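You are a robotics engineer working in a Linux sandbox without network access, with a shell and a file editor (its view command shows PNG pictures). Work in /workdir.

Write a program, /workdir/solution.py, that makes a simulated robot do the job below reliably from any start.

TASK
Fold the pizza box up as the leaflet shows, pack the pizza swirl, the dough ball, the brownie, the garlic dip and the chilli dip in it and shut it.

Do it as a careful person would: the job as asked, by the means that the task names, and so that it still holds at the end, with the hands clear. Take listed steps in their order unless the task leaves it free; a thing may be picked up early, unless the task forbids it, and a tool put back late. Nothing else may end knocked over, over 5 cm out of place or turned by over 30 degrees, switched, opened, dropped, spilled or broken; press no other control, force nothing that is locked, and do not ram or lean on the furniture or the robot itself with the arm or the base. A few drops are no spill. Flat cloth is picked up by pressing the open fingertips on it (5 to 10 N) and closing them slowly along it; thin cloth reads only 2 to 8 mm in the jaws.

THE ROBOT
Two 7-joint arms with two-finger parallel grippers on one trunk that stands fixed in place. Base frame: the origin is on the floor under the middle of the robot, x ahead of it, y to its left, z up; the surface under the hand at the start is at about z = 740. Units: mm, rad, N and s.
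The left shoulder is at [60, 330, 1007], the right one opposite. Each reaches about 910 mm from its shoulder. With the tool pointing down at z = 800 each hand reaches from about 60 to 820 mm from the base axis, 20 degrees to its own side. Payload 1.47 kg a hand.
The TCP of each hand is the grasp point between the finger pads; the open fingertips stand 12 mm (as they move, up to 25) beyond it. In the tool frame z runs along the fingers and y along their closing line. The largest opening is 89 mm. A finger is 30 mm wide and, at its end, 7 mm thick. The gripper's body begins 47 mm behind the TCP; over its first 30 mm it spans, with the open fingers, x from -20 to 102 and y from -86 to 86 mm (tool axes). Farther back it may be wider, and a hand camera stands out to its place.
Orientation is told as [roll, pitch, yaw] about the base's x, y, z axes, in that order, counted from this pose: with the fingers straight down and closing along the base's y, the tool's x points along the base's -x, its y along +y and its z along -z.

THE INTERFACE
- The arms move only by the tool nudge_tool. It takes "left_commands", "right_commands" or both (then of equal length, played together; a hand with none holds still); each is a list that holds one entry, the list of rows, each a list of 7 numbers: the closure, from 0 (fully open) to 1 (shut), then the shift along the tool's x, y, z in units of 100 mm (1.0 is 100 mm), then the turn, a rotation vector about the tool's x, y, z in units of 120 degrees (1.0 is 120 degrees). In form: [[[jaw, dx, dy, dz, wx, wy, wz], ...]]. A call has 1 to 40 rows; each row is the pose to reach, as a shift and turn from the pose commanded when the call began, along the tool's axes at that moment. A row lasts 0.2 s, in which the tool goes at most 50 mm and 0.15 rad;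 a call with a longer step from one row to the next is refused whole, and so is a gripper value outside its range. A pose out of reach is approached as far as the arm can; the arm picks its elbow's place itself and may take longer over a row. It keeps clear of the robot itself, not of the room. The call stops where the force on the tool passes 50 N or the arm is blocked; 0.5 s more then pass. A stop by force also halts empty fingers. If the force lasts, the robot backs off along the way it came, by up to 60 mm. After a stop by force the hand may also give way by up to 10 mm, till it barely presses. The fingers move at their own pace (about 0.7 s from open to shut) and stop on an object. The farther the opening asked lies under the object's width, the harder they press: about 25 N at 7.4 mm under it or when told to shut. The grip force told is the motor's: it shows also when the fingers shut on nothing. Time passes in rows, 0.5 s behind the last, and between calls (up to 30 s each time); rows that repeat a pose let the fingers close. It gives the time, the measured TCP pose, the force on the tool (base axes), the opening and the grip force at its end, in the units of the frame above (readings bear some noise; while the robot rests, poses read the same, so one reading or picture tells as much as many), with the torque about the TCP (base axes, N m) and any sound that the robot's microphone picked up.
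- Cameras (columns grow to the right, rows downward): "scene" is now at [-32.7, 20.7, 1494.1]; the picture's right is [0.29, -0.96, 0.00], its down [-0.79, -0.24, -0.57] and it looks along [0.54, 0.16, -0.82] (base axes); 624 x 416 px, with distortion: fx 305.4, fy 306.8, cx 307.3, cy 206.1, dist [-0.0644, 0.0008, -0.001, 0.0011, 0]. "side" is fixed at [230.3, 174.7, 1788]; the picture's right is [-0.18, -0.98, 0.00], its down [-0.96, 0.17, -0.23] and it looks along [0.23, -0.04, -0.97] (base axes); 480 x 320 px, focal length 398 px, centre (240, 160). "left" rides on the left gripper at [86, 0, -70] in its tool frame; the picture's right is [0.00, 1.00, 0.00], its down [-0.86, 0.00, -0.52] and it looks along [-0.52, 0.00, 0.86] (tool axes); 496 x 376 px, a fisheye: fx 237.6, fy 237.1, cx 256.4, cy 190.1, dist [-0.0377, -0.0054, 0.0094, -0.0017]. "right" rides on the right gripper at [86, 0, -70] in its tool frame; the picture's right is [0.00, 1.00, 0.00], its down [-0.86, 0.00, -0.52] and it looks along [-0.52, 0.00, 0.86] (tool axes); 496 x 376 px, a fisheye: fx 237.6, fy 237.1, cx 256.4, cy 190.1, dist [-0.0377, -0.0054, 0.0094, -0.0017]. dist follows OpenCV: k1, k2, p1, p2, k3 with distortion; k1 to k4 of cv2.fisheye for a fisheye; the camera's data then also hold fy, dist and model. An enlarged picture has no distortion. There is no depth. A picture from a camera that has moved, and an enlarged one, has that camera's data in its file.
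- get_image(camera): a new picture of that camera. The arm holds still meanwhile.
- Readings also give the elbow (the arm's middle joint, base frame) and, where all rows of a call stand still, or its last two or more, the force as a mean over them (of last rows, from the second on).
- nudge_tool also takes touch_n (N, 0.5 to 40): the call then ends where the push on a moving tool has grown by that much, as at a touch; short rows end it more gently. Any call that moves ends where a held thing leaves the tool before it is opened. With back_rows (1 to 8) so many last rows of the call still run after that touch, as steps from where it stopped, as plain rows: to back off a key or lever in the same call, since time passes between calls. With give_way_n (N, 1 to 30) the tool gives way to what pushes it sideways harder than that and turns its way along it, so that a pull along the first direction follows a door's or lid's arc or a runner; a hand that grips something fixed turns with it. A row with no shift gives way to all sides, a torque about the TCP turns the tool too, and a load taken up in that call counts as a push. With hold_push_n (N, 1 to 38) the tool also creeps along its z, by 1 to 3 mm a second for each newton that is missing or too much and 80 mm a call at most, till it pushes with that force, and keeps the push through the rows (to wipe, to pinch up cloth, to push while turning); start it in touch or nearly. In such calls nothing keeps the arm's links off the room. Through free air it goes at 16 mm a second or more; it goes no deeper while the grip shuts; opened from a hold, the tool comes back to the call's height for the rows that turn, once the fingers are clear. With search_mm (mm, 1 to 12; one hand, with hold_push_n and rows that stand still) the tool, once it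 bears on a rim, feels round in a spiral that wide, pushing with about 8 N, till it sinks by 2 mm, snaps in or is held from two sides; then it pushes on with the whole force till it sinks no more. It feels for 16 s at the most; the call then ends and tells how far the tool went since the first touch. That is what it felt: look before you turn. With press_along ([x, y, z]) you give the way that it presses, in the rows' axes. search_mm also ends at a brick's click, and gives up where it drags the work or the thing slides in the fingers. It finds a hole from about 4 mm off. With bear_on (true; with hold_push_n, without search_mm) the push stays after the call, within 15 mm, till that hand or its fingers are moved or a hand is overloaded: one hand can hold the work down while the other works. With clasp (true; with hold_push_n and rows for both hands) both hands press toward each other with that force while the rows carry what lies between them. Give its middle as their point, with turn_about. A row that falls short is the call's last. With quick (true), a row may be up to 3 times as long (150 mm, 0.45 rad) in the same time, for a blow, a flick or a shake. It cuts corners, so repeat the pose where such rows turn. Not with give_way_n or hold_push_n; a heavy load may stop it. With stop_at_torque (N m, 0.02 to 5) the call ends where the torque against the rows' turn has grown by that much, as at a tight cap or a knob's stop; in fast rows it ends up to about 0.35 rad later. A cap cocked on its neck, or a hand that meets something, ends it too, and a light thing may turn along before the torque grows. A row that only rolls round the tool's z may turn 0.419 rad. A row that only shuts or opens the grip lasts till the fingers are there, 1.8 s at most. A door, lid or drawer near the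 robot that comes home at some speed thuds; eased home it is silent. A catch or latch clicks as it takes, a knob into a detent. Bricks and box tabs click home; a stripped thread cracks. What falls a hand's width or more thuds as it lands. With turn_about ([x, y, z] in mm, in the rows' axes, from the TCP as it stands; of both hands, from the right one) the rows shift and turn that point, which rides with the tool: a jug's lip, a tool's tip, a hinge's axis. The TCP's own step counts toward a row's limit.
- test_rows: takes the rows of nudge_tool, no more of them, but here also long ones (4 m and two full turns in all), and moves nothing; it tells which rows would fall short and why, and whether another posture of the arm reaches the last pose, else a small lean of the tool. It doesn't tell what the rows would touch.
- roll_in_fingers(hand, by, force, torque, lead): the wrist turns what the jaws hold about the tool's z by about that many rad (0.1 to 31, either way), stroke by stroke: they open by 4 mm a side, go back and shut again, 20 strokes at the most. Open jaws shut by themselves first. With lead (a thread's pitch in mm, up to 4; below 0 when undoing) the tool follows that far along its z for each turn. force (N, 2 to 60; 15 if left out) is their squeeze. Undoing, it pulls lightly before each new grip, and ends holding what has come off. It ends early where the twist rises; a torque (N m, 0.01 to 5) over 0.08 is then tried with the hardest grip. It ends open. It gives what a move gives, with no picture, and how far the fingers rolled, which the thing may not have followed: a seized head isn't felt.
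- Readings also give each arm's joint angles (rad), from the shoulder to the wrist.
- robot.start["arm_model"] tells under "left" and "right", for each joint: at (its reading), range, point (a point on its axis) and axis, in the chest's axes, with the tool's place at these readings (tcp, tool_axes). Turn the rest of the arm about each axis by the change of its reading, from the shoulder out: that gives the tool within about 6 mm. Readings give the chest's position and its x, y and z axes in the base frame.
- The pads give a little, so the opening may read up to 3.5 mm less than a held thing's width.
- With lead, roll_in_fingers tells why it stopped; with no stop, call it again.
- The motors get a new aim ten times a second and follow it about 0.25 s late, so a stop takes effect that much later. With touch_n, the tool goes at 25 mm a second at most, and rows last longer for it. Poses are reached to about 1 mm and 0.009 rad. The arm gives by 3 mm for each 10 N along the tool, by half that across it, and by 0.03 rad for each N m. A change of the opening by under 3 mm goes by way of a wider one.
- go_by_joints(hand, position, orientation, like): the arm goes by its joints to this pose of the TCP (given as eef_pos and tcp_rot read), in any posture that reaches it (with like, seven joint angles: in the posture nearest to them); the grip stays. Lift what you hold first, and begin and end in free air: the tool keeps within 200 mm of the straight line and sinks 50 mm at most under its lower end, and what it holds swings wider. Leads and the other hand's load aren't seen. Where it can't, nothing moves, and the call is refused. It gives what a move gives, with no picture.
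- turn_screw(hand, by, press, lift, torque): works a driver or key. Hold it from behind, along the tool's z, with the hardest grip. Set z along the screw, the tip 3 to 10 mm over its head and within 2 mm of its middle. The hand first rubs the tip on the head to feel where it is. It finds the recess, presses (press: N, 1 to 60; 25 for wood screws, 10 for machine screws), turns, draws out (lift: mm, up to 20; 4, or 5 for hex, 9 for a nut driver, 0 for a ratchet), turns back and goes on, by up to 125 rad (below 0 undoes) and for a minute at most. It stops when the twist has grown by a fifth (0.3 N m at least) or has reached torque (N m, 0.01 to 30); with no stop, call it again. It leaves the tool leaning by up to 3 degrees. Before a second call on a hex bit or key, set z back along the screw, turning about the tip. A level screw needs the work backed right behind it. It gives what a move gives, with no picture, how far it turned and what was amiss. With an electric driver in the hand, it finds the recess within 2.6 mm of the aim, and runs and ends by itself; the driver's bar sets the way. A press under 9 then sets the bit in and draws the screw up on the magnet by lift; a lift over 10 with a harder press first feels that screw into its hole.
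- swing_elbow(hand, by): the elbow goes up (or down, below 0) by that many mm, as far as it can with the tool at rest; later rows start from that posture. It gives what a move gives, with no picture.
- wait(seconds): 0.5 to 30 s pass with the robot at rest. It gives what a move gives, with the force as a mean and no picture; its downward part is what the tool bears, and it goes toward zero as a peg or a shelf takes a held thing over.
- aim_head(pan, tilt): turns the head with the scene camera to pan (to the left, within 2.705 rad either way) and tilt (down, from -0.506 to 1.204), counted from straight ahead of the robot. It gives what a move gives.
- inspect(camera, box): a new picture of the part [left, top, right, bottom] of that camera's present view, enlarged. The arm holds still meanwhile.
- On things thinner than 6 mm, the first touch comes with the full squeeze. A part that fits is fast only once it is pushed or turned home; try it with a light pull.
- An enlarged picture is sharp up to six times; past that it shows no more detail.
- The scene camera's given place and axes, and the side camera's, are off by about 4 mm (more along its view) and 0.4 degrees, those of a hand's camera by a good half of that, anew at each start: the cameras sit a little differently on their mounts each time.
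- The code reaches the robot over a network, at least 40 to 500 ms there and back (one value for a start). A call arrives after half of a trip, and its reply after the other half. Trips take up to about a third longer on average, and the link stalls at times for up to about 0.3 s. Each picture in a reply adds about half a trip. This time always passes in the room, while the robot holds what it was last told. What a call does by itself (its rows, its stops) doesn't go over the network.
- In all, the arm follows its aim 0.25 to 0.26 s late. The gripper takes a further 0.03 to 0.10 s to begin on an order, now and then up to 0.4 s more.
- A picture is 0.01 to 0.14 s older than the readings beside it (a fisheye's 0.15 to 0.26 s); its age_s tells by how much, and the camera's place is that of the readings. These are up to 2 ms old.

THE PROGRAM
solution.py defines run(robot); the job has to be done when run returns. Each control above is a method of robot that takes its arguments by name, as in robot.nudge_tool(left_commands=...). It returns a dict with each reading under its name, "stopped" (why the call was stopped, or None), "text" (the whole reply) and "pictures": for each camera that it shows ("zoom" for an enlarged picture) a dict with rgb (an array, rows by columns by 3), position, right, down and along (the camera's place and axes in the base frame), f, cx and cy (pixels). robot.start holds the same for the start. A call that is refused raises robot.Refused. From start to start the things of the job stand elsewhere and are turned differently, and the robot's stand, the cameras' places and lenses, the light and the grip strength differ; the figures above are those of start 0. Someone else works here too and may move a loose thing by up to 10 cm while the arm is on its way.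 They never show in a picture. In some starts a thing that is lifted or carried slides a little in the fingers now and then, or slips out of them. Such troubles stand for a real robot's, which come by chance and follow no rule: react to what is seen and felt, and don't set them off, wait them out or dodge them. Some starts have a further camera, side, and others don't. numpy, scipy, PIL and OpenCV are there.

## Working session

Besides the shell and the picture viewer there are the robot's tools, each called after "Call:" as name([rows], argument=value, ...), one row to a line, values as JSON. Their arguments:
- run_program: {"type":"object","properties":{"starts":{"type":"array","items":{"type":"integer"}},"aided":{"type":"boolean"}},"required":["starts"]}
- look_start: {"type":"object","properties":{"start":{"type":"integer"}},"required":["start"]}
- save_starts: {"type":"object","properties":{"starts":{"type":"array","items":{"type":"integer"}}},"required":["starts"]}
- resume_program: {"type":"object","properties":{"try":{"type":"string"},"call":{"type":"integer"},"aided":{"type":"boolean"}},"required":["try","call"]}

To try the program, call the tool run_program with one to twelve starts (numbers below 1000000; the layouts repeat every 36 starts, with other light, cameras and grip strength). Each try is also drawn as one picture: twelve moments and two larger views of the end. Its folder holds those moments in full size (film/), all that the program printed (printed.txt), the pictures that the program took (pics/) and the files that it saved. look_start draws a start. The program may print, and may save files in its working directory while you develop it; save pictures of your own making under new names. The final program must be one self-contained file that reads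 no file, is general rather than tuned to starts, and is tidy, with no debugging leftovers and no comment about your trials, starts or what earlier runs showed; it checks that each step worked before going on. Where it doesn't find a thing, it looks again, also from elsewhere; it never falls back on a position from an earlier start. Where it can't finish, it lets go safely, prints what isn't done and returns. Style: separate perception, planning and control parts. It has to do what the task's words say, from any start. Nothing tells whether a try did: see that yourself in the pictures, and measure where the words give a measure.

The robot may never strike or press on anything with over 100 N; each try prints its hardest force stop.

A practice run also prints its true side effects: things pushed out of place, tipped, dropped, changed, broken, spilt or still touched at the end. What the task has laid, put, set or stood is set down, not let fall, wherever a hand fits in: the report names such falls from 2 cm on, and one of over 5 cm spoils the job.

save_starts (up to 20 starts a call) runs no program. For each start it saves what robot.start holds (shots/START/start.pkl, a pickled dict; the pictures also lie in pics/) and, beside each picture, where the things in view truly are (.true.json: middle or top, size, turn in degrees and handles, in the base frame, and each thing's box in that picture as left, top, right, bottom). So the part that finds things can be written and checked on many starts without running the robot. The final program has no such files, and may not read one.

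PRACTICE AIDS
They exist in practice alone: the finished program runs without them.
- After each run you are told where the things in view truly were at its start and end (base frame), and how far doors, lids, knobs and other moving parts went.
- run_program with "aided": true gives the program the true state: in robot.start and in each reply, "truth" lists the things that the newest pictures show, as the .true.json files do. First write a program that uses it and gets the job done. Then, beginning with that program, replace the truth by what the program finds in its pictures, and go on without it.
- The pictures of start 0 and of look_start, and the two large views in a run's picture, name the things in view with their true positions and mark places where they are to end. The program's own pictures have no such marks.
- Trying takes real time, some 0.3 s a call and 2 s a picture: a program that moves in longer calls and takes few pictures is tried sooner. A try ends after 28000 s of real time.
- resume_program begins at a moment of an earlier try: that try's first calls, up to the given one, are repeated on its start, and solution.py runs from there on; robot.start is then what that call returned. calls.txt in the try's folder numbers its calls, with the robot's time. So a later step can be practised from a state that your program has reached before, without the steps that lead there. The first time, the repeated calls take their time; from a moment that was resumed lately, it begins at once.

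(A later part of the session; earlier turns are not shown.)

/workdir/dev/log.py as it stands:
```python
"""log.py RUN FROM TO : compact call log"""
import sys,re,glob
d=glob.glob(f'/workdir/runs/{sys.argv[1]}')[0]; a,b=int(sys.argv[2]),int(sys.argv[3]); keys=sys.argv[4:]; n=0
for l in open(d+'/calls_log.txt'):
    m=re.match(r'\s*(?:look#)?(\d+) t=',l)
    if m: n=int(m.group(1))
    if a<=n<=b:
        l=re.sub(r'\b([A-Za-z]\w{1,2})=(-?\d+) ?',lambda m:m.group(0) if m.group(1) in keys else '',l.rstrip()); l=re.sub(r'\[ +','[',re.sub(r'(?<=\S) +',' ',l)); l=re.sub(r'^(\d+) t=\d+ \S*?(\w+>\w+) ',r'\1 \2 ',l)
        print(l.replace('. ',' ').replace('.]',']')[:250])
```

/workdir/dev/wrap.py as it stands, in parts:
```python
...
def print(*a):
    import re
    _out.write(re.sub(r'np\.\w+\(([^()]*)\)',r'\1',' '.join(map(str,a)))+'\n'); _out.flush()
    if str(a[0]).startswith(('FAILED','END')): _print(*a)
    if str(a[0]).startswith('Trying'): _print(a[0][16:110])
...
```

Call:
run_program(starts=[13,21,26,32,19,34], aided=true)

```text
start 13: the program ran to its end; ended at 405 s after 275 calls; force stops 0; side effects: red towel was pushed out of place; yellow cloth was pushed out of place; picture: runs/068_start13/film.png
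truly, at the start (base frame, mm): pizza box middle [413.0, 51.0, 741.0], turned 167.0 degrees; pizza swirl middle [550.0, 451.0, 761.0], turned -101.0 degrees; pizza box inside top [413.0, 49.0, 743.0], turned 167.0 degrees; dough ball middle [456.0, 468.0, 764.0], turned -61.0 degrees; brownie middle [363.0, 486.0, 760.0], turned -93.0 degrees; garlic dip middle [489.0, 383.0, 762.0], turned 79.0 degrees; chilli dip middle [395.0, 401.0, 762.0], turned 99.0 degrees; pizza box left side middle [528.0, 24.0, 741.0], turned to -0.0 degrees (shut 90.0, open 0.0); white serving board middle [449.0, 429.0, 745.0], turned 79.0 degrees; pizza box front wall middle [441.0, 171.0, 742.0], turned to 0.1 degrees (shut 90.0, open 0.0); pizza box back wall middle [385.0, -69.0, 742.0], turned to 0.0 degrees (shut 90.0, open 0.0); pizza box left front ear middle [556.0, 144.0, 742.0], turned to 0.1 degrees (shut 90.0, open 0.0); pizza box left back ear middle [501.0, -95.0, 742.0], turned to 0.0 degrees (shut 90.0, open 0.0); pizza box wall top middle [448.0, 200.0, 742.0], turned to -0.0 degrees (shut 90.0, open 0.0); pizza box right side middle [298.0, 77.0, 741.0], turned to 0.0 degrees (shut 90.0, open 0.0); pizza box inner wall middle [454.0, 229.0, 742.0], turned to -0.0 degrees (shut 90.0, open 0.0)
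truly, at the end (base frame, mm): pizza box middle [417.0, -162.0, 742.0], turned 161.0 degrees; pizza swirl middle [550.0, 451.0, 761.0], turned -101.0 degrees; pizza box inside top [416.0, -163.0, 744.0], turned 161.0 degrees; dough ball middle [456.0, 468.0, 764.0], turned -61.0 degrees; brownie middle [363.0, 486.0, 760.0], turned -93.0 degrees; garlic dip middle [489.0, 383.0, 762.0], turned 79.0 degrees; chilli dip middle [395.0, 401.0, 762.0], turned 99.0 degrees; pizza box back wall middle [376.0, -278.0, 744.0], turned to 1.5 degrees (shut 90.0, open 0.0); pizza box right side middle [305.0, -123.0, 742.0], turned to 0.6 degrees (shut 90.0, open 0.0); pizza box right back ear middle [265.0, -239.0, 743.0], turned to 0.0 degrees (shut 90.0, open 0.0); pizza box left side middle [528.0, -200.0, 742.0], turned to 0.1 degrees (shut 90.0, open 0.0); pizza box front wall middle [457.0, -45.0, 742.0], turned to 0.7 degrees (shut 90.0, open 0.0); pizza box left back ear middle [488.0, -316.0, 743.0], turned to -0.1 degrees (shut 90.0, open 0.0); pizza box right front ear middle [345.0, -7.0, 742.0], turned to 0.6 degrees (shut 90.0, open 0.0); pizza box wall top middle [467.0, -17.0, 742.0], turned to -0.2 degrees (shut 90.0, open 0.0); white serving board middle [449.0, 429.0, 745.0], turned 79.0 degrees
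truly, parts that move: pizza box left side turns from 90 (shut) to 0 (open) degrees: -0 at the start, -0 to 0.2 on the way, 0.1 at the end; pizza box front wall turns from 90 (shut) to 0 (open) degrees: 0.1 at the start, -0.2 to 0.8 on the way, 0.7 at the end; pizza box back wall turns from 90 (shut) to 0 (open) degrees: 0 at the start, 0 to 1.8 on the way, 1.5 at the end; pizza box left front ear turns from 90 (shut) to 0 (open) degrees: 0.1 at the start, 0.1 to 0.9 on the way, 0.5 at the end; pizza box left back ear turns from 90 (shut) to 0 (open) degrees: 0 at the start, -0.1 to 0.2 on the way, -0.1 at the end; pizza box wall top turns from 90 (shut) to 0 (open) degrees: -0 at the start, -0.4 to 0.8 on the way, -0.2 at the end; pizza box right side turns from 90 (shut) to 0 (open) degrees: 0 at the start, 0 to 0.9 on the way, 0.6 at the end; pizza box inner wall turns from 90 (shut) to 0 (open) degrees: -0 at the start, -0.5 to 0.7 on the way, -0.3 at the end
get the blank out from under the cloth: the cloth still lies on the lid
get the blank out from under the cloth: the cloth still lies on the lid
get the blank out from under the cloth: the cloth still lies on the lid
get the blank out from under the cloth: the cloth still lies on the lid
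FAILED call 271 Trouble('the cloth still lies on the lid') @ perform:1419 > free_blank:1548 k1=2 k2=2 k3=-1 Fw=2

start 21: the program ran to its end; ended at 187 s after 115 calls; force stops 0; side effects: none; picture: runs/068_start21/film.png
truly, at the start (base frame, mm): pizza box middle [412.0, 179.0, 741.0], turned -158.0 degrees; pizza swirl middle [345.0, 471.0, 761.0], turned 104.0 degrees; pizza box inside top [413.0, 177.0, 743.0], turned -158.0 degrees; dough ball middle [437.0, 494.0, 764.0], turned 144.0 degrees; brownie middle [529.0, 518.0, 760.0], turned 112.0 degrees; garlic dip middle [371.0, 558.0, 762.0], turned -76.0 degrees; chilli dip middle [464.0, 582.0, 762.0], turned -56.0 degrees; pizza box back wall middle [459.0, 65.0, 742.0], turned to 0.0 degrees (shut 90.0, open 0.0); pizza box left back ear middle [568.0, 111.0, 741.0], turned to 0.0 degrees (shut 90.0, open 0.0); pizza box right back ear middle [350.0, 20.0, 741.0], turned to 0.0 degrees (shut 90.0, open 0.0); pizza box lid middle [505.0, -44.0, 742.0], turned to 0.5 degrees (shut 90.0, open 0.0); white serving board middle [427.0, 533.0, 745.0], turned -76.0 degrees; pizza box left side middle [521.0, 224.0, 741.0], turned to 0.0 degrees (shut 90.0, open 0.0); pizza box left lid wing middle [606.0, -6.0, 742.0], turned to -0.0 degrees (shut 90.0, open 0.0); pizza box right side middle [303.0, 134.0, 741.0], turned to 0.0 degrees (shut 90.0, open 0.0); pizza box right lid wing middle [406.0, -89.0, 742.0], turned to -0.0 degrees (shut 90.0, open 0.0)
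truly, at the end (base frame, mm): pizza box middle [393.0, 227.0, 742.0], turned -156.0 degrees; pizza swirl middle [344.0, 475.0, 761.0], turned 104.0 degrees; pizza box inside top [394.0, 226.0, 743.0], turned -156.0 degrees; dough ball middle [436.0, 498.0, 764.0], turned 144.0 degrees; brownie middle [528.0, 520.0, 760.0], turned 112.0 degrees; garlic dip middle [371.0, 562.0, 762.0], turned -76.0 degrees; chilli dip middle [464.0, 585.0, 762.0], turned -56.0 degrees; pizza box right lid wing middle [394.0, -40.0, 742.0], turned to 0.0 degrees (shut 90.0, open 0.0); pizza box inner wall middle [319.0, 394.0, 742.0], turned to 0.1 degrees (shut 90.0, open 0.0); pizza box wall top middle [331.0, 367.0, 742.0], turned to 0.5 degrees (shut 90.0, open 0.0); pizza box left front ear middle [451.0, 387.0, 742.0], turned to 0.3 degrees (shut 90.0, open 0.0); pizza box front wall middle [343.0, 340.0, 741.0], turned to -0.0 degrees (shut 90.0, open 0.0); pizza box right back ear middle [335.0, 67.0, 742.0], turned to 0.0 degrees (shut 90.0, open 0.0); pizza box lid middle [491.0, 7.0, 741.0], turned to 0.0 degrees (shut 90.0, open 0.0); white serving board middle [426.0, 537.0, 745.0], turned -76.0 degrees; pizza box back wall middle [443.0, 115.0, 742.0], turned to -0.0 degrees (shut 90.0, open 0.0)
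truly, parts that move: pizza box back wall turns from 90 (shut) to 0 (open) degrees: 0 at the start, 0 to 0.2 on the way, -0 at the end; pizza box left back ear turns from 90 (shut) to 0 (open) degrees: 0 at the start, 0 to 0 on the way, 0 at the end; pizza box right back ear turns from 90 (shut) to 0 (open) degrees: 0 at the start, 0 to 0 on the way, 0 at the end; pizza box lid turns from 90 (shut) to 0 (open) degrees: 0.5 at the start, 0 to 0.6 on the way, 0 at the end; pizza box left side turns from 90 (shut) to 0 (open) degrees: 0 at the start, 0 to 0.1 on the way, 0.1 at the end; pizza box left lid wing turns from 90 (shut) to 0 (open) degrees: -0 at the start, -0 to -0 on the way, -0 at the end; pizza box right side turns from 90 (shut) to 0 (open) degrees: 0 at the start, 0 to 0.1 on the way, 0.1 at the end; pizza box right lid wing turns from 90 (shut) to 0 (open) degrees: -0 at the start, -0 to -0 on the way, 0 at the end
get the blank out from under the cloth: the cloth still lies on the lid
END t=185 k3=1

start 26: the program ran to its end; ended at 119 s after 90 calls; force stops 1, the hardest at 50 N; side effects: none; picture: runs/068_start26/film.png
truly, at the start (base frame, mm): pizza box middle [418.0, 114.0, 741.0], turned -169.0 degrees; pizza swirl middle [321.0, 450.0, 761.0], turned 83.0 degrees; pizza box inside top [419.0, 112.0, 743.0], turned -169.0 degrees; dough ball middle [415.0, 439.0, 764.0], turned 123.0 degrees; brownie middle [509.0, 427.0, 760.0], turned 91.0 degrees; garlic dip middle [377.0, 522.0, 762.0], turned -97.0 degrees; chilli dip middle [472.0, 510.0, 762.0], turned -77.0 degrees; pizza box back wall middle [442.0, -7.0, 741.0], turned to -0.0 degrees (shut 90.0, open 0.0); pizza box left side middle [534.0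, 136.0, 741.0], turned to 0.0 degrees (shut 90.0, open 0.0); pizza box left back ear middle [557.0, 16.0, 741.0], turned to 0.0 degrees (shut 90.0, open 0.0); pizza box right side middle [302.0, 91.0, 741.0], turned to 0.0 degrees (shut 90.0, open 0.0); white serving board middle [420.0, 478.0, 745.0], turned -97.0 degrees; pizza box front wall middle [395.0, 235.0, 741.0], turned to -0.0 degrees (shut 90.0, open 0.0); pizza box right back ear middle [326.0, -29.0, 741.0], turned to 0.0 degrees (shut 90.0, open 0.0); pizza box inner wall middle [384.0, 293.0, 741.0], turned to -0.0 degrees (shut 90.0, open 0.0); pizza box left front ear middle [511.0, 256.0, 741.0], turned to -0.0 degrees (shut 90.0, open 0.0)
truly, at the end (base frame, mm): pizza box middle [409.0, 176.0, 742.0], turned -169.0 degrees; pizza swirl middle [321.0, 450.0, 761.0], turned 83.0 degrees; pizza box inside top [409.0, 175.0, 743.0], turned -169.0 degrees; dough ball middle [415.0, 439.0, 764.0], turned 123.0 degrees; brownie middle [509.0, 427.0, 760.0], turned 91.0 degrees; garlic dip middle [377.0, 522.0, 762.0], turned -97.0 degrees; chilli dip middle [472.0, 510.0, 762.0], turned -77.0 degrees; pizza box inner wall middle [375.0, 356.0, 742.0], turned to 0.2 degrees (shut 90.0, open 0.0); pizza box wall top middle [381.0, 327.0, 742.0], turned to 1.1 degrees (shut 90.0, open 0.0); pizza box right lid wing middle [349.0, -84.0, 742.0], turned to 0.0 degrees (shut 90.0, open 0.0); pizza box front wall middle [386.0, 297.0, 742.0], turned to -0.0 degrees (shut 90.0, open 0.0); pizza box lid middle [454.0, -61.0, 742.0], turned to 0.1 degrees (shut 90.0, open 0.0); pizza box right back ear middle [316.0, 34.0, 742.0], turned to 0.1 degrees (shut 90.0, open 0.0); white serving board middle [420.0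, 478.0, 745.0], turned -97.0 degrees; pizza box back wall middle [432.0, 55.0, 741.0], turned to -0.0 degrees (shut 90.0, open 0.0); pizza box left front ear middle [502.0, 319.0, 742.0], turned to 0.6 degrees (shut 90.0, open 0.0)
truly, parts that move: pizza box back wall turns from 90 (shut) to 0 (open) degrees: -0 at the start, -0 to -0 on the way, -0 at the end; pizza box left side turns from 90 (shut) to 0 (open) degrees: 0 at the start, 0 to 0.2 on the way, 0.2 at the end; pizza box left back ear turns from 90 (shut) to 0 (open) degrees: 0 at the start, 0 to 0 on the way, 0 at the end; pizza box right side turns from 90 (shut) to 0 (open) degrees: 0 at the start, 0 to 0.1 on the way, 0.1 at the end; pizza box front wall turns from 90 (shut) to 0 (open) degrees: -0 at the start, -0.1 to -0 on the way, -0 at the end; pizza box right back ear turns from 90 (shut) to 0 (open) degrees: 0 at the start, 0 to 0.1 on the way, 0.1 at the end; pizza box inner wall turns from 90 (shut) to 0 (open) degrees: -0 at the start, -0 to 0.6 on the way, 0.2 at the end; pizza box left front ear turns from 90 (shut) to 0 (open) degrees: -0 at the start, -0 to 0.7 on the way, 0.6 at the end
get the blank out from under the cloth: stopped in row 3 (left hand): the force on the tool pa
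END t=118 f2=1

start 32: the program ran to its end; ended at 297 s after 216 calls; force stops 3, the hardest at 50 N; side effects: red towel was pushed out of place; yellow cloth was pushed out of place; picture: runs/068_start32/film.png
truly, at the start (base frame, mm): pizza box middle [482.0, 163.0, 741.0], turned 177.0 degrees; pizza swirl middle [474.0, 575.0, 761.0], turned -85.0 degrees; pizza box inside top [482.0, 161.0, 743.0], turned 177.0 degrees; dough ball middle [379.0, 567.0, 764.0], turned -45.0 degrees; brownie middle [285.0, 559.0, 760.0], turned -77.0 degrees; garlic dip middle [434.0, 493.0, 762.0], turned 95.0 degrees; chilli dip middle [338.0, 486.0, 762.0], turned 115.0 degrees; white serving board middle [383.0, 527.0, 745.0], turned 95.0 degrees; pizza box left back ear middle [593.0, 34.0, 741.0], turned to 0.0 degrees (shut 90.0, open 0.0); pizza box back wall middle [476.0, 40.0, 742.0], turned to 0.1 degrees (shut 90.0, open 0.0); pizza box left lid wing middle [577.0, -87.0, 743.0], turned to -0.0 degrees (shut 90.0, open 0.0); pizza box lid middle [469.0, -78.0, 743.0], turned to 0.7 degrees (shut 90.0, open 0.0); pizza box inner wall middle [491.0, 345.0, 742.0], turned to 0.0 degrees (shut 90.0, open 0.0); pizza box wall top middle [490.0, 316.0, 742.0], turned to 0.0 degrees (shut 90.0, open 0.0); pizza box left side middle [600.0, 157.0, 741.0], turned to 0.0 degrees (shut 90.0, open 0.0); pizza box right front ear middle [370.0, 291.0, 742.0], turned to 0.0 degrees (shut 90.0, open 0.0)
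truly, at the end (base frame, mm): pizza box middle [463.0, -137.0, 742.0], turned 168.0 degrees; pizza swirl middle [474.0, 575.0, 761.0], turned -85.0 degrees; pizza box inside top [463.0, -139.0, 743.0], turned 168.0 degrees; dough ball middle [379.0, 567.0, 764.0], turned -45.0 degrees; brownie middle [285.0, 559.0, 760.0], turned -77.0 degrees; garlic dip middle [434.0, 493.0, 762.0], turned 95.0 degrees; chilli dip middle [338.0, 486.0, 762.0], turned 115.0 degrees; pizza box back wall middle [437.0, -257.0, 743.0], turned to 1.3 degrees (shut 90.0, open 0.0); pizza box right side middle [347.0, -112.0, 742.0], turned to 0.5 degrees (shut 90.0, open 0.0); pizza box right back ear middle [321.0, -231.0, 742.0], turned to 0.1 degrees (shut 90.0, open 0.0); pizza box left side middle [578.0, -162.0, 742.0], turned to 0.4 degrees (shut 90.0, open 0.0); pizza box left back ear middle [552.0, -282.0, 742.0], turned to 0.1 degrees (shut 90.0, open 0.0); pizza box front wall middle [489.0, -16.0, 742.0], turned to 0.6 degrees (shut 90.0, open 0.0); pizza box lid middle [411.0, -372.0, 748.0], turned to 1.5 degrees (shut 90.0, open 0.0); pizza box right front ear middle [374.0, 8.0, 742.0], turned to 0.7 degrees (shut 90.0, open 0.0); pizza box wall top middle [496.0, 13.0, 742.0], turned to -0.0 degrees (shut 90.0, open 0.0)
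truly, parts that move: pizza box left back ear turns from 90 (shut) to 0 (open) degrees: 0 at the start, 0 to 0.3 on the way, 0.1 at the end; pizza box back wall turns from 90 (shut) to 0 (open) degrees: 0.1 at the start, 0.1 to 1.3 on the way, 1.3 at the end; pizza box left lid wing turns from 90 (shut) to 0 (open) degrees: -0 at the start, -0 to 0.2 on the way, 0.1 at the end; pizza box lid turns from 90 (shut) to 0 (open) degrees: 0.7 at the start, -2.9 to 3.3 on the way, 1.5 at the end; pizza box inner wall turns from 90 (shut) to 0 (open) degrees: 0 at the start, -0.1 to 0.6 on the way, -0.1 at the end; pizza box wall top turns from 90 (shut) to 0 (open) degrees: 0 at the start, -0.5 to 1.4 on the way, -0 at the end; pizza box left side turns from 90 (shut) to 0 (open) degrees: 0 at the start, 0 to 0.4 on the way, 0.4 at the end; pizza box right front ear turns from 90 (shut) to 0 (open) degrees: 0 at the start, 0 to 2.3 on the way, 0.7 at the end
get the blank out from under the cloth: stopped in row 3 (left hand): the force on the tool pa
get the blank out from under the cloth: stopped in row 9 (left hand): the force on the tool pa
get the blank out from under the cloth: the cloth still lies on the lid
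get the blank out from under the cloth: stopped in row 3 (left hand): the force on the tool pa
FAILED call 213 Trouble('the cloth still lies on the lid') @ perform:1419 > free_blank:1548 k1=1 k2=2 k3=-2

start 19: the program ran to its end; ended at 236 s after 174 calls; force stops 0; side effects: none; picture: runs/068_start19/film.png
truly, at the start (base frame, mm): pizza box middle [617.0, 192.0, 741.0], turned 179.0 degrees; pizza swirl middle [450.0, 495.0, 761.0], turned 93.0 degrees; pizza box inside top [617.0, 190.0, 743.0], turned 179.0 degrees; dough ball middle [545.0, 499.0, 764.0], turned 133.0 degrees; brownie middle [640.0, 504.0, 760.0], turned 101.0 degrees; garlic dip middle [493.0, 575.0, 762.0], turned -87.0 degrees; chilli dip middle [589.0, 579.0, 762.0], turned -67.0 degrees; pizza box right back ear middle [498.0, 70.0, 741.0], turned to 0.0 degrees (shut 90.0, open 0.0); pizza box right lid wing middle [507.0, -52.0, 741.0], turned to 0.0 degrees (shut 90.0, open 0.0); pizza box right side middle [499.0, 193.0, 741.0], turned to 0.0 degrees (shut 90.0, open 0.0); pizza box back wall middle [616.0, 68.0, 741.0], turned to -0.0 degrees (shut 90.0, open 0.0); pizza box lid middle [615.0, -50.0, 741.0], turned to 0.0 degrees (shut 90.0, open 0.0); white serving board middle [543.0, 539.0, 745.0], turned -87.0 degrees; pizza box right front ear middle [501.0, 315.0, 741.0], turned to -0.0 degrees (shut 90.0, open 0.0); pizza box inner wall middle [619.0, 374.0, 741.0], turned to -0.0 degrees (shut 90.0, open 0.0); pizza box lid flap middle [614.0, -163.0, 741.0], turned to 0.0 degrees (shut 90.0, open 0.0)
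truly, at the end (base frame, mm): pizza box middle [623.0, 190.0, 742.0], turned 179.0 degrees; pizza swirl middle [450.0, 495.0, 761.0], turned 93.0 degrees; pizza box inside top [623.0, 189.0, 743.0], turned 179.0 degrees; dough ball middle [545.0, 499.0, 764.0], turned 133.0 degrees; brownie middle [640.0, 504.0, 760.0], turned 101.0 degrees; garlic dip middle [493.0, 575.0, 762.0], turned -87.0 degrees; chilli dip middle [589.0, 579.0, 762.0], turned -67.0 degrees; pizza box right lid wing middle [512.0, -53.0, 742.0], turned to -0.0 degrees (shut 90.0, open 0.0); pizza box right front ear middle [506.0, 314.0, 742.0], turned to 1.0 degrees (shut 90.0, open 0.0); pizza box lid middle [620.0, -51.0, 742.0], turned to 0.1 degrees (shut 90.0, open 0.0); pizza box inner wall middle [625.0, 373.0, 742.0], turned to 0.1 degrees (shut 90.0, open 0.0); pizza box right back ear middle [503.0, 69.0, 742.0], turned to 0.1 degrees (shut 90.0, open 0.0); pizza box wall top middle [624.0, 344.0, 742.0], turned to 1.0 degrees (shut 90.0, open 0.0); pizza box front wall middle [624.0, 314.0, 741.0], turned to -0.0 degrees (shut 90.0, open 0.0); pizza box back wall middle [621.0, 67.0, 741.0], turned to 0.0 degrees (shut 90.0, open 0.0); white serving board middle [543.0, 539.0, 745.0], turned -87.0 degrees
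truly, parts that move: pizza box right back ear turns from 90 (shut) to 0 (open) degrees: 0 at the start, 0 to 0.1 on the way, 0.1 at the end; pizza box right lid wing turns from 90 (shut) to 0 (open) degrees: 0 at the start, 0 to 0 on the way, -0 at the end; pizza box right side turns from 90 (shut) to 0 (open) degrees: 0 at the start, 0 to 0.3 on the way, 0.3 at the end; pizza box back wall turns from 90 (shut) to 0 (open) degrees: -0 at the start, -0 to 1 on the way, 0 at the end; pizza box lid turns from 90 (shut) to 0 (open) degrees: 0 at the start, 0 to 2.3 on the way, 0.1 at the end; pizza box right front ear turns from 90 (shut) to 0 (open) degrees: -0 at the start, -0 to 1.8 on the way, 1 at the end; pizza box inner wall turns from 90 (shut) to 0 (open) degrees: -0 at the start, -0 to 4.3 on the way, 0.1 at the end; pizza box lid flap turns from 90 (shut) to 0 (open) degrees: 0 at the start, -2.6 to 14.1 on the way, -0.5 at the end
get the blank out from under the cloth: the cloth still lies on the lid
get the blank out from under the cloth: the cloth still lies on the lid
END t=235 Ffe=1 Nfe=1 f2=1

start 34: the program ran to its end; ended at 25 s after 17 calls; force stops 0; side effects: none; picture: runs/068_start34/film.png
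truly, at the start (base frame, mm): pizza box middle [552.0, 252.0, 741.0], turned 155.0 degrees; pizza swirl middle [553.0, 646.0, 761.0], turned -87.0 degrees; pizza box inside top [551.0, 250.0, 743.0], turned 155.0 degrees; dough ball middle [458.0, 641.0, 764.0], turned -47.0 degrees; brownie middle [363.0, 637.0, 760.0], turned -79.0 degrees; garlic dip middle [510.0, 566.0, 762.0], turned 93.0 degrees; chilli dip middle [414.0, 561.0, 762.0], turned 113.0 degrees; pizza box lid middle [451.0, 32.0, 741.0], turned to 0.0 degrees (shut 90.0, open 0.0); white serving board middle [460.0, 601.0, 745.0], turned 93.0 degrees; pizza box right front ear middle [495.0, 412.0, 741.0], turned to -0.0 degrees (shut 90.0, open 0.0); pizza box left lid wing middle [548.0, -16.0, 741.0], turned to 0.0 degrees (shut 90.0, open 0.0); pizza box lid flap middle [404.0, -71.0, 741.0], turned to 0.0 degrees (shut 90.0, open 0.0); pizza box right lid wing middle [352.0, 74.0, 741.0], turned to 0.0 degrees (shut 90.0, open 0.0); pizza box back wall middle [500.0, 139.0, 741.0], turned to -0.0 degrees (shut 90.0, open 0.0); pizza box left back ear middle [608.0, 91.0, 741.0], turned to 0.0 degrees (shut 90.0, open 0.0); pizza box right side middle [444.0, 301.0, 741.0], turned to 0.0 degrees (shut 90.0, open 0.0)
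truly, at the end (base frame, mm): pizza box middle [552.0, 252.0, 741.0], turned 155.0 degrees; pizza swirl middle [553.0, 646.0, 761.0], turned -87.0 degrees; pizza box inside top [551.0, 250.0, 743.0], turned 155.0 degrees; dough ball middle [458.0, 641.0, 764.0], turned -47.0 degrees; brownie middle [363.0, 637.0, 760.0], turned -79.0 degrees; garlic dip middle [510.0, 566.0, 762.0], turned 93.0 degrees; chilli dip middle [414.0, 561.0, 762.0], turned 113.0 degrees; pizza box right front ear middle [495.0, 412.0, 741.0], turned to -0.0 degrees (shut 90.0, open 0.0); pizza box left lid wing middle [548.0, -16.0, 741.0], turned to 0.0 degrees (shut 90.0, open 0.0); pizza box lid middle [451.0, 32.0, 741.0], turned to 0.0 degrees (shut 90.0, open 0.0); pizza box front wall middle [603.0, 364.0, 741.0], turned to -0.0 degrees (shut 90.0, open 0.0); pizza box wall top middle [615.0, 391.0, 741.0], turned to -0.0 degrees (shut 90.0, open 0.0); pizza box inner wall middle [628.0, 418.0, 741.0], turned to -0.0 degrees (shut 90.0, open 0.0); pizza box lid flap middle [404.0, -71.0, 741.0], turned to 0.0 degrees (shut 90.0, open 0.0); pizza box right side middle [444.0, 301.0, 741.0], turned to 0.0 degrees (shut 90.0, open 0.0); pizza box left back ear middle [608.0, 91.0, 741.0], turned to 0.0 degrees (shut 90.0, open 0.0)
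truly, parts that move: pizza box lid turns from 90 (shut) to 0 (open) degrees: 0 at the start, 0 to 0 on the way, 0 at the end; pizza box right front ear turns from 90 (shut) to 0 (open) degrees: -0 at the start, -0 to -0 on the way, -0 at the end; pizza box left lid wing turns from 90 (shut) to 0 (open) degrees: 0 at the start, 0 to 0 on the way, 0 at the end; pizza box lid flap turns from 90 (shut) to 0 (open) degrees: 0 at the start, 0 to 0 on the way, 0 at the end; pizza box right lid wing turns from 90 (shut) to 0 (open) degrees: 0 at the start, 0 to 0 on the way, 0 at the end; pizza box back wall turns from 90 (shut) to 0 (open) degrees: -0 at the start, -0 to -0 on the way, -0 at the end; pizza box left back ear turns from 90 (shut) to 0 (open) degrees: 0 at the start, 0 to 0 on the way, 0 at the end; pizza box right side turns from 90 (shut) to 0 (open) degrees: 0 at the start, 0 to 0 on the way, 0 at the end
END t=25
```

```bash
cd /workdir; for s in 13 21 26 32 19; do echo "## $s"; grep -E "survey|cloth [0-9]|down|pinched|Trying" runs/068_start$s/out.txt | cut -c1-210 | head -12; done; python dev/log.py 068_start13 17 48 k2 k3 | cut -c1-200 | grep -v "stopped in row.*as much"
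```

```text
## 13
   survey True [413.3  50.6 -13.1] (604.0, 188.0, 286) {}
   cloth 260 [  24.9 -307.8    3.5 -180.     0.     8.    84.2   -1. ] [  24.9 -392.     3.5 -180.     0.     8.     0.    -1. ] 80 [  24.9 -392.    10.5 -180.     0.     8.     0.    -1. ]
     down [  25.8 -391.2   16.1 -180.    -0.1    8.    85.2    1. ] [-1.1  0.9  3.6]
     pinched 20.9 [-1.6 12.6  6.2]
   survey True [403.7  -2.1 -12.6] (600.0, 188.0, 407) {'yellow cloth': [320, -383, 759], 'red-striped towel': [481, -335, 756]}
Trying again to get the blank out from under the cloth: the cloth still lies on the lid
   cloth 400 [  21.4 -287.1    3.5 -180.     0.     8.    85.    -1. ] [  21.4 -372.1    3.5 -180.     0.     8.     0.    -1. ] 80 [  21.4 -372.1   10.5 -180.     0.     8.     0.    -1. ]
     down [  22.7 -372.3   20.3 -179.8   -0.     8.    86.3    1. ] [-1.4 -0.8  3.3]
     pinched 7.7 [-1.5  2.4  7.6]
   survey True [405.4 -39.  -14.2] (604.0, 184.0, 459) {'yellow cloth': [310, -416, 755], 'red-striped towel': [481, -364, 754]}
Trying again to get the blank out from under the cloth: the cloth still lies on the lid
   cloth 449 [  25.7 -283.1    3.5 -180.     0.     8.    85.    -1. ] [  25.7 -368.1    3.5 -180.     0.     8.     0.    -1. ] 80 [  25.7 -370.    10.5 -180.     0.     8.     0.    -1. ]
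## 21
   survey True [411.3 178.9  22.6] (704.0, 236.0, 163) {}
   cloth 154 [   9.4 -332.4    3.5 -180.     0.     8.    59.6   -1. ] [   9.4 -392.     3.5 -180.     0.     8.     0.    -1. ] 42 [   9.4 -408.    10.5 -180.     0.     8.     0.    -1. ]
     down [   9.  -389.8   13.2 -179.8    0.1    8.1   59.2    1. ] [-0.6 -1.3  1.3]
     pinched 3.5 [ 0.7  0.7 -0.8]
   survey True [399.1 216.7  24.8] (704.0, 240.0, 9) {'red-striped towel': [545, -225, 756]}
Trying again to get the blank out from under the cloth: the cloth still lies on the lid
   cloth 9 [ -37.5 -356.9    3.5 -180.     0.     8.    45.    -1. ] [ -37.5 -401.9    3.5 -180.     0.     8.     0.    -1. ] 10 [ -37.5 -440.    10.5 -180.     0.     8.     0.    -1. ]
     down [ -37.3 -401.2   11.  -180.     0.1    7.9   44.9    1. ] [0.2 0.8 1.7]
     pinched 2.1 [-0.3  0.6  1.2]
   survey True [392.2 227.6  24.1] (702.0, 240.0, 0) {'red-striped towel': [551, -244, 755]}
## 26
   survey True [418.  114.3  11. ] (604.0, 192.0, 22) {}
   cloth 17 [  46.1 -347.7    3.5 -180.     0.     8.    45.    -1. ] [  46.1 -392.7    3.5 -180.     0.     8.     0.    -1. ] 66 [  46.1 -392.7   10.5 -180.     0.     8.     0.    -1. ]
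     down [  46.3 -393.    12.9 -180.    -0.1    7.7   45.3    1. ] [-0.3 -1.1  3.4]
     pinched 2.7 [ 0.4 -0.7  0.2]
Trying again to get the blank out from under the cloth: stopped in row 3 (left hand): the force on the tool passed its limit at 50 N (the readings are from after the stop); the commanded pose is now the measure
   cloth 17 [  46.1 -347.7    3.5 -180.     0.     8.    45.    -1. ] [  46.1 -392.7    3.5 -180.     0.     8.     0.    -1. ] 46 [  46.1 -404.    10.5 -180.     0.     8.     0.    -1. ]
     down [  45.9 -391.9   10.4 -179.8   -0.2    7.7   44.8    1. ] [-0.5  0.8  2.1]
     pinched 0.3 [ 0.7 -0.6  0.1]
   survey True [408.6 177.   10.8] (602.0, 188.0, 0) {'red-striped towel': [494, -325, 756]}
## 32
   survey True [482.5 163.3  -3. ] (450.0, 188.0, 481) {}
   cloth 437 [  37.6 -274.7    3.5 -180.     0.     8.    85.    -1. ] [  37.6 -359.7    3.5 -180.     0.     8.     0.    -1. ] 10 [  37.6 -440.    10.5 -180.     0.     8.     0.    -1. ]
     down [  37.8 -359.7   16.4 -180.1    0.1    7.7   85.8    1. ] [-0.3 -0.1  2.6]
     pinched 7.8 [-0.6  9.9  2.7]
Trying again to get the blank out from under the cloth: stopped in row 3 (left hand): the force on the tool passed its limit at 50 N (the readings are from after the stop); the commanded pose is now the measure
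   cloth 437 [  37.6 -274.7    3.5 -180.     0.     8.    85.    -1. ] [  37.6 -359.7    3.5 -180.     0.     8.     0.    -1. ] 40 [  37.6 -410.    10.5 -180.     0.     8.     0.    -1. ]
     down [  37.8 -358.7   17.6 -179.7   -0.     7.6   85.6    1. ] [-0.6 -0.1  3.6]
     pinched 9.3 [0.2 9.  5.7]
Trying again to get the blank out from under the cloth: stopped in row 9 (left hand): the force on the tool passed its limit at 50 N (the readings are from after the stop); the commanded pose is now the measure
   cloth 437 [  37.6 -274.7    3.5 -180.     0.     8.    85.    -1. ] [  37.6 -359.7    3.5 -180.     0.     8.     0.    -1. ] 10 [  37.6 -440.    10.5 -180.     0.     8.     0.    -1. ]
     down [  38.2 -358.6   17.  -180.    -0.2    8.2   85.     1. ] [-0.5  0.   2.8]
     pinched 4.7 [-1.2  4.2  3.5]
## 19
   survey True [617.6 191.2  -0.6] (652.0, 292.0, 18) {}
   cloth 18 [  36.2 -352.8    3.5 -180.     0.     8.    45.    -1. ] [  36.2 -397.8    3.5 -180.     0.     8.     0.    -1. ] 48 [  36.2 -402.    10.5 -180.     0.     8.     0.    -1. ]
     down [  36.6 -397.2   10.2 -180.    -0.     7.9   45.6    1. ] [-1.9  0.8  2.9]
     pinched 22.4 [ 0.3 11.  -1. ]
   survey True [622.1 162.7  -1.5] (518.0, 292.0, 17) {'red-striped towel': [592, -275, 756]}
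Trying again to get the blank out from under the cloth: the cloth still lies on the lid
   cloth 17 [ -54.9 -358.1    3.5 -180.     0.     8.    45.    -1. ] [ -54.9 -403.1    3.5 -180.     0.     8.     0.    -1. ] 46 [ -54.9 -404.    10.5 -180.     0.     8.     0.    -1. ]
     down [ -52.8 -401.    12.9 -180.1    0.2    8.    45.1    1. ] [ 0.2 -0.4  2.3]
     pinched 4.5 [ -4.  -21.4   0.5]
   survey True [619.6 140.8  -1.1] (518.0, 292.0, 18) {'red-striped towel': [588, -300, 754], 'yellow cloth': [418, -304, 760]}
Trying again to get the blank out from under the cloth: the cloth still lies on the lid
   cloth 13 [  21.6 -358.3    3.5 -180.     0.     8.    45.    -1. ] [  21.6 -403.3    3.5 -180.     0.     8.     0.    -1. ] 48 [  21.6 -403.3   10.5 -180.     0.     8.     0.    -1. ]
17 hover>travel | L n15 [0.1 122.8 90.6] y-180 l[-0 15] w0.0 F[-0 0.5 -0.9] e106,315,1301 | R n15 [24.5 -349.1 95.1] y-180 l[0 8] w84.6 F[0.3 -0.1 -0.3] e9,-322,1300 k2=1
  look#20 t=29 [412.8 50.5 -13.1] moved [-0.5 -0.1 0 ] err [-0.2 -0.5 -0.1] tilt 0 k2=1
21 hold_down>touch_down | L n2 [-0.9 122.5 10.4] y-180 l[-0 15] w0.0 F[-0.1 -0.2 -0.2] e162,308,1282 k2=1
22 hold_down>touch_down | L n8 [0.7 122.3 4.2] y-180 l[-0 15] w0.0 F[0.1 -0.6 1.4] e172,310,1280 k2=1
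23 press>bear | L n4 [0.6 122.6 3.4] y-180 l[-0 15] w0.0 F[0.2 -1.1 5.1] e172,310,1280 k2=1
24 press>bear | L n4 [0.6 122.6 3.2] y-180 l[-1 15] w0.0 F[0.6 -0.2 9.2] e172,310,1280 k2=1
25 press>bear | L n4 [0.6 122.6 3.1] y-180 l[-1 15] w0.0 F[-0.3 1.6 11.6] e172,310,1280 k2=1
26 perform>free_blank | L(still) n0 [0.6 122.6 3 ] y-180 l[-1 15] w0.0 F[0.3 1.1 11.4] e172,310,1280 | R n2 [24.4 -349.9 40.1] y-180 l[0 8] w84.6 F[-0.2 -0.4 -0.8] e63,-319,1303 k2=1
27 perform>free_blank | L(still) n0 [0.7 122.5 3.1] y-180 l[-1 15] w0.0 F[-0.1 1 12 ] e172,310,1280 | R n8 [25.8 -349 10.2] y-180 l[-0 8] w85.2 F[-1.1 0.9 3.6] e98,-321,1300 k3=1
28 perform>free_blank | L(still) n0 [0.2 118.4 3.1] y-180 l[-1 15] w0.0 F[1.4 -7.4 11.4] e172,310,1280 | R n14 [28.3 -385.2 9.5] y-180 l[-1 8] w31.6 F[-0.3 14.2 14.3] e77,-323,1304 k2=2 k3=-11
29 perform>free_blank | L(still) n0 [-0.1 118.1 3.1] y-180 l[-0 15] w0.0 F[0.5 -6.7 11.6] e172,310,1280 | R n1 [25.5 -387.5 12.6] y-180 l[-0 8] w20.9 F[-1.6 12.6 6.2] e71,-324,1302 k2=2 k3=-18
30 free_blank>let_go | L n4 [-0.6 117.3 12.9] y-180 l[-0 15] w0.0 F[-0.6 0.9 -0.9] e162,310,1285 k2=2 k3=-18
31 free_blank>drag | L n1 [0.6 121.1 23.2] y-180 l[-0 15] w0.0 F[0.4 0.1 0.8] e155,312,1287 k2=2 k3=-18
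32 drag>touch_down | L n1 [0.7 120.9 12.3] y-180 l[-0 15] w0.0 F[0.9 0.8 0.7] e161,308,1283 k2=2 k3=-19
33 drag>touch_down | L n9 [0 121.2 4.1] y-180 l[-0 15] w0.0 F[0.6 0.2 1 ] e169,309,1282 k2=2 k3=-22
34 free_blank>drag | L n19 [-2.4 211.6 1 ] y-180 l[0 15] w0.0 F[-1 -6.9 11.5] e175,331,1280 k2=2 k3=-22
35 drag>let_go | L n4 [-3.3 213.3 10.5] y-180 l[0 15] w0.0 F[0.1 -0.5 -0.2] e171,330,1282 k2=2 k3=-22
36 free_blank>drag | L n3 [-2.5 213.8 99.7] y-180 l[0 15] w0.0 F[-0.6 0.4 0.2] e107,327,1303 k2=2 k3=-22
37 hold_down>touch_down | L n3 [2 201.3 11.3] y-180 l[-0 15] w0.0 F[0.2 0.7 0.8] e169,328,1281 k2=2 k3=-23
38 hold_down>touch_down | L n8 [-1.1 201.9 1.1] y-180 l[-0 15] w0.0 F[-1.4 1.5 -0.1] e177,329,1281 k2=2 k3=-24
39 press>bear | L n4 [-1 201.9 1 ] y-180 l[-0 15] w0.0 F[1.1 -0 7.8] e173,326,1282 k2=2 k3=-24
40 press>bear | L n4 [-1.1 201.9 1 ] y-180 l[-0 15] w0.0 F[-0 0.1 11.4] e173,326,1282 k2=2 k3=-24
41 perform>free_blank | L(still) n0 [-1.1 201.9 1 ] y-180 l[-0 15] w0.0 F[0.6 -0.7 11 ] e173,326,1282 | R n1 [28.2 -390.9 17.1] y-180 l[-0 9] w17.0 F[0.2 0.1 2.8] e69,-323,1303 k2=2 k3=-24
44 perform>free_blank | L(still) n0 [-1.1 201.9 1 ] y-180 l[-0 15] w0.0 F[0.4 1.3 11.5] e173,326,1282 | R n1 [28.2 -390.9 17.1] y-180 l[-0 9] w17.0 F[2.1 0.4 2.9] e69,-323,1303 k2=2 k3=-24
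45 perform>free_blank | L(still) n0 [-1.1 201.9 1 ] y-180 l[-0 15] w0.0 F[-0.2 -1 11.8] e173,326,1282 | R n4 [27.1 -390.8 16.7] y-180 l[0 9] w34.9 F[0.5 0.2 -0.5] e67,-325,1302 k2=3 k3=-14
46 perform>free_blank | L(still) n0 [-1.1 201.9 1 ] y-180 l[-0 15] w0.0 F[0.9 0.3 10.6] e173,326,1282 | R n7 [26.4 -392 110.1] y-180 l[0 9] w34.9 F[-0.3 0.5 0.1] e-23,-322,1292 k2=1 k3=-8 
47 release>let_go | L n4 [-1.7 202.3 8.8] y-180 l[-0 15] w0.0 F[0.1 -0.7 0.6] e168,327,1284 k2=1 k3=-8 
48 free_blank>release | L n3 [-1 203.3 94.2] y-180 l[-0 15] w0.0 F[-0.1 0.8 0.1] e109,325,1300 k2=1 k3=-8 
```

View /workdir/runs/068_start13/film.png

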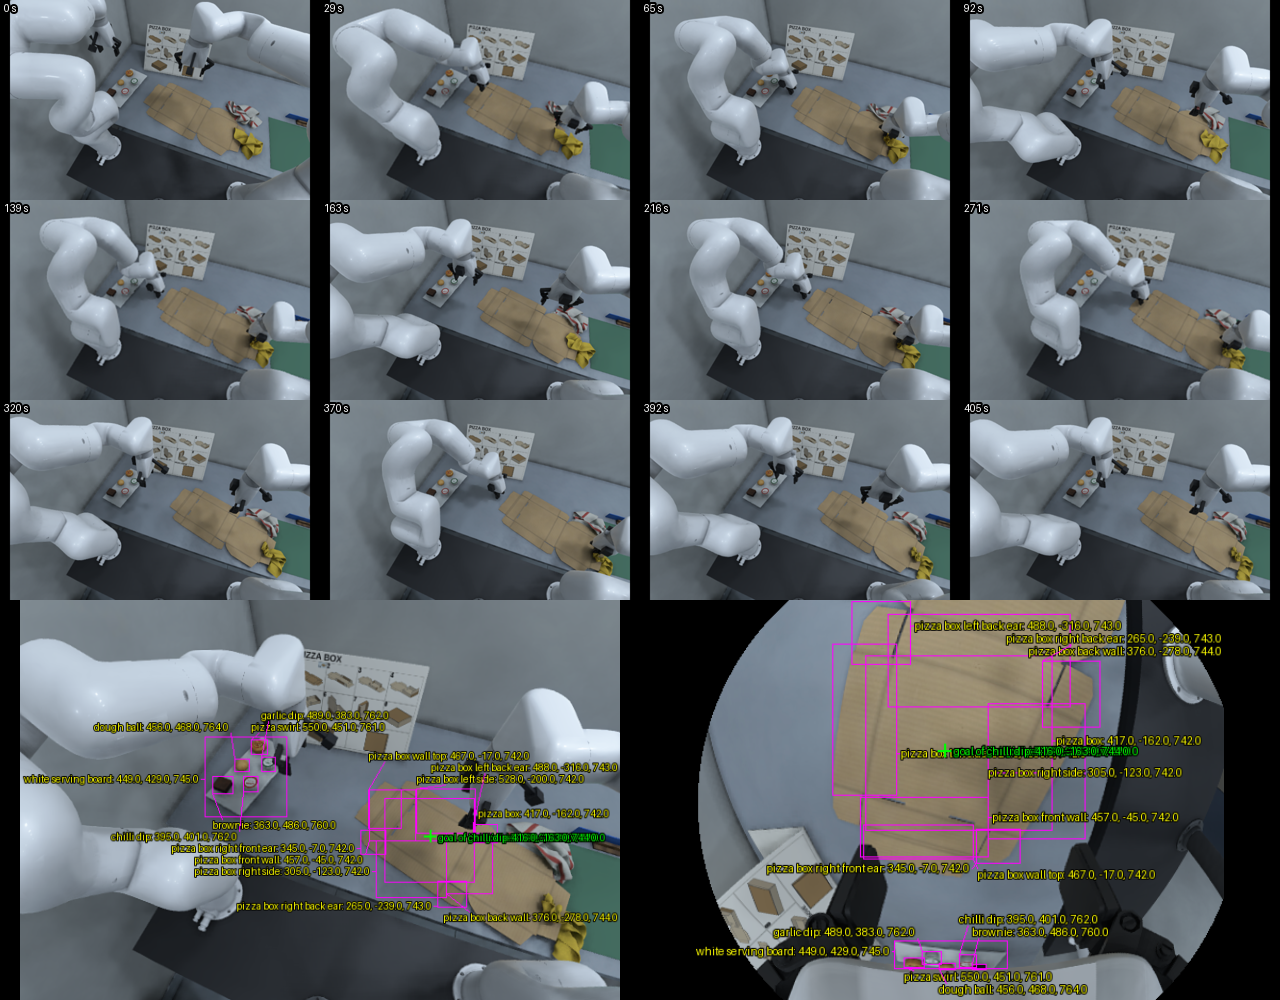

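```bash
cd /workdir; python - <<'E'
import cv2,glob,numpy as np,re
T=[]
for s in (13,21,19):
    R=sorted(glob.glob(f'runs/068_start{s}/pics/*_right.png')); print([r[-13:-10] for r in R[:12]])
    T.append(np.hstack([cv2.imread(R[i]) for i in (5,6,9)]))
cv2.imwrite('v.png',np.clip(np.vstack(T)*1.25,0,255).astype(np.uint8))
E
python dev/log.py 068_start21 27 46 k2 k3 | cut -c1-200 | grep -v "stopped in row.*as much" | sed 's/ e[-0-9,]*//g' | grep -E "free_blank"; grep -B1 "passed its limit" runs/068_start26/calls_log.txt runs/068_start32/calls_log.txt | cut -c1-210 | grep -v limit
```

```text
['000', '003', '007', '011', '015', '022', '050', '059', '063', '067', '071', '078']
['000', '003', '007', '011', '015', '022', '051', '060', '064', '068', '072', '078']
['000', '003', '007', '011', '015', '022', '049', '059', '063', '067', '071', '078']
27 perform>free_blank | L(still) n0 [-0.5 122.5 4 ] y-180 l[-0 15] w0.0 F[0.5 -0.4 1.8] | R n11 [9.4 -394.3 5.4] y-180 l[-0 8] w3.5 F[-0.6 1 5.6] k3=2
28 perform>free_blank | L(still) n0 [-0.5 122.5 3.9] y-180 l[-0 15] w0.0 F[0.4 0.4 3.7] | R n1 [8.4 -394.6 9.4] y-180 l[-0 8] w3.5 F[0.7 0.7 -0.8] k3=2
29 free_blank>let_go | L n3 [0.8 123.1 16.5] y-180 l[-0 15] w0.0 F[0.5 -0.4 -0.6] k3=2
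30 free_blank>drag | L n1 [0.5 121.8 23.2] y-180 l[-0 15] w0.0 F[0.2 0.4 -0.6] k3=2
33 free_blank>drag | L n13 [0.7 170.8 3.1] y-180 l[-1 15] w0.0 F[0.7 -8.3 17.8] k3=2
35 free_blank>drag | L n3 [-0.2 170.9 100.4] y-180 l[-0 15] w0.0 F[0.6 -0.2 -0.4] k3=2
41 perform>free_blank | L(still) n0 [-0.6 164.3 3.2] y-180 l[-0 15] w0.0 F[-1.5 -1.5 12.9] | R n2 [8.8 -403.6 10 ] y-180 l[-0 8] w3.5 F[-1.5 4.6 -0.4] 
44 perform>free_blank | L(still) n0 [-0.6 164.2 3.2] y-180 l[-0 15] w0.0 F[-1.2 -2.5 12.2] | R n2 [10.3 -391.3 10.1] y-180 l[-0 8] w3.5 F[-0.6 0.5 0.2] 
45 perform>free_blank | L(still) n0 [-0.6 164.2 3.2] y-180 l[-0 15] w0.0 F[-1 -2.4 12.4] | R n4 [9.4 -391.6 10.8] y-180 l[-0 8] w35.2 F[0.9 -0.3 0.7] 
46 perform>free_blank | L(still) n0 [-0.6 164.3 3.2] y-180 l[-0 15] w0.0 F[-0 -1.6 12.9] | R n7 [8 -391.7 109.5] y-180 l[-0 8] w35.2 F[0.6 -0.5 -1.3] 
runs/068_start26/calls_log.txt-36 t=52 perform>free_blank>drag>let_go | L n4 [ -0.4 194.5   4.2] y-180 l[-0. 15.] w0.0 F[-0.1  1.5  0.6] e102,330,1300 k3=-1
--
runs/068_start32/calls_log.txt-48 t=69 perform>free_blank | L(still) n0 [  0.6 132.1   4.3] y-180 l[-0. 15.] w0.2 F[-0.   0.6  2.1] e191,222,1250 | R n11 [  37.6 -364.5   12.8] y-180 l[-0.  8.] w5.8 F[-0.6 -0.5
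--
runs/068_start32/calls_log.txt-73 t=102 perform>free_blank>drag | L n11 [  0.1 143.1   4.3] y-180 l[-0. 16.] w0.0 F[-0.1  1.1  3.3] e190,222,1254 Nfe=1 k2=1
--
runs/068_start32/calls_log.txt-157 t=217 perform>free_blank | L(still) n0 [  1.1 152.    4.2] y-180 l[-0. 15.] w0.2 F[-0.3  0.9  3.5] e233,389,1241 | R n8 [  13.4 -361.5   12.1] y-180 l[0. 8.] w5.7 F[ 2.  -0.8 
```

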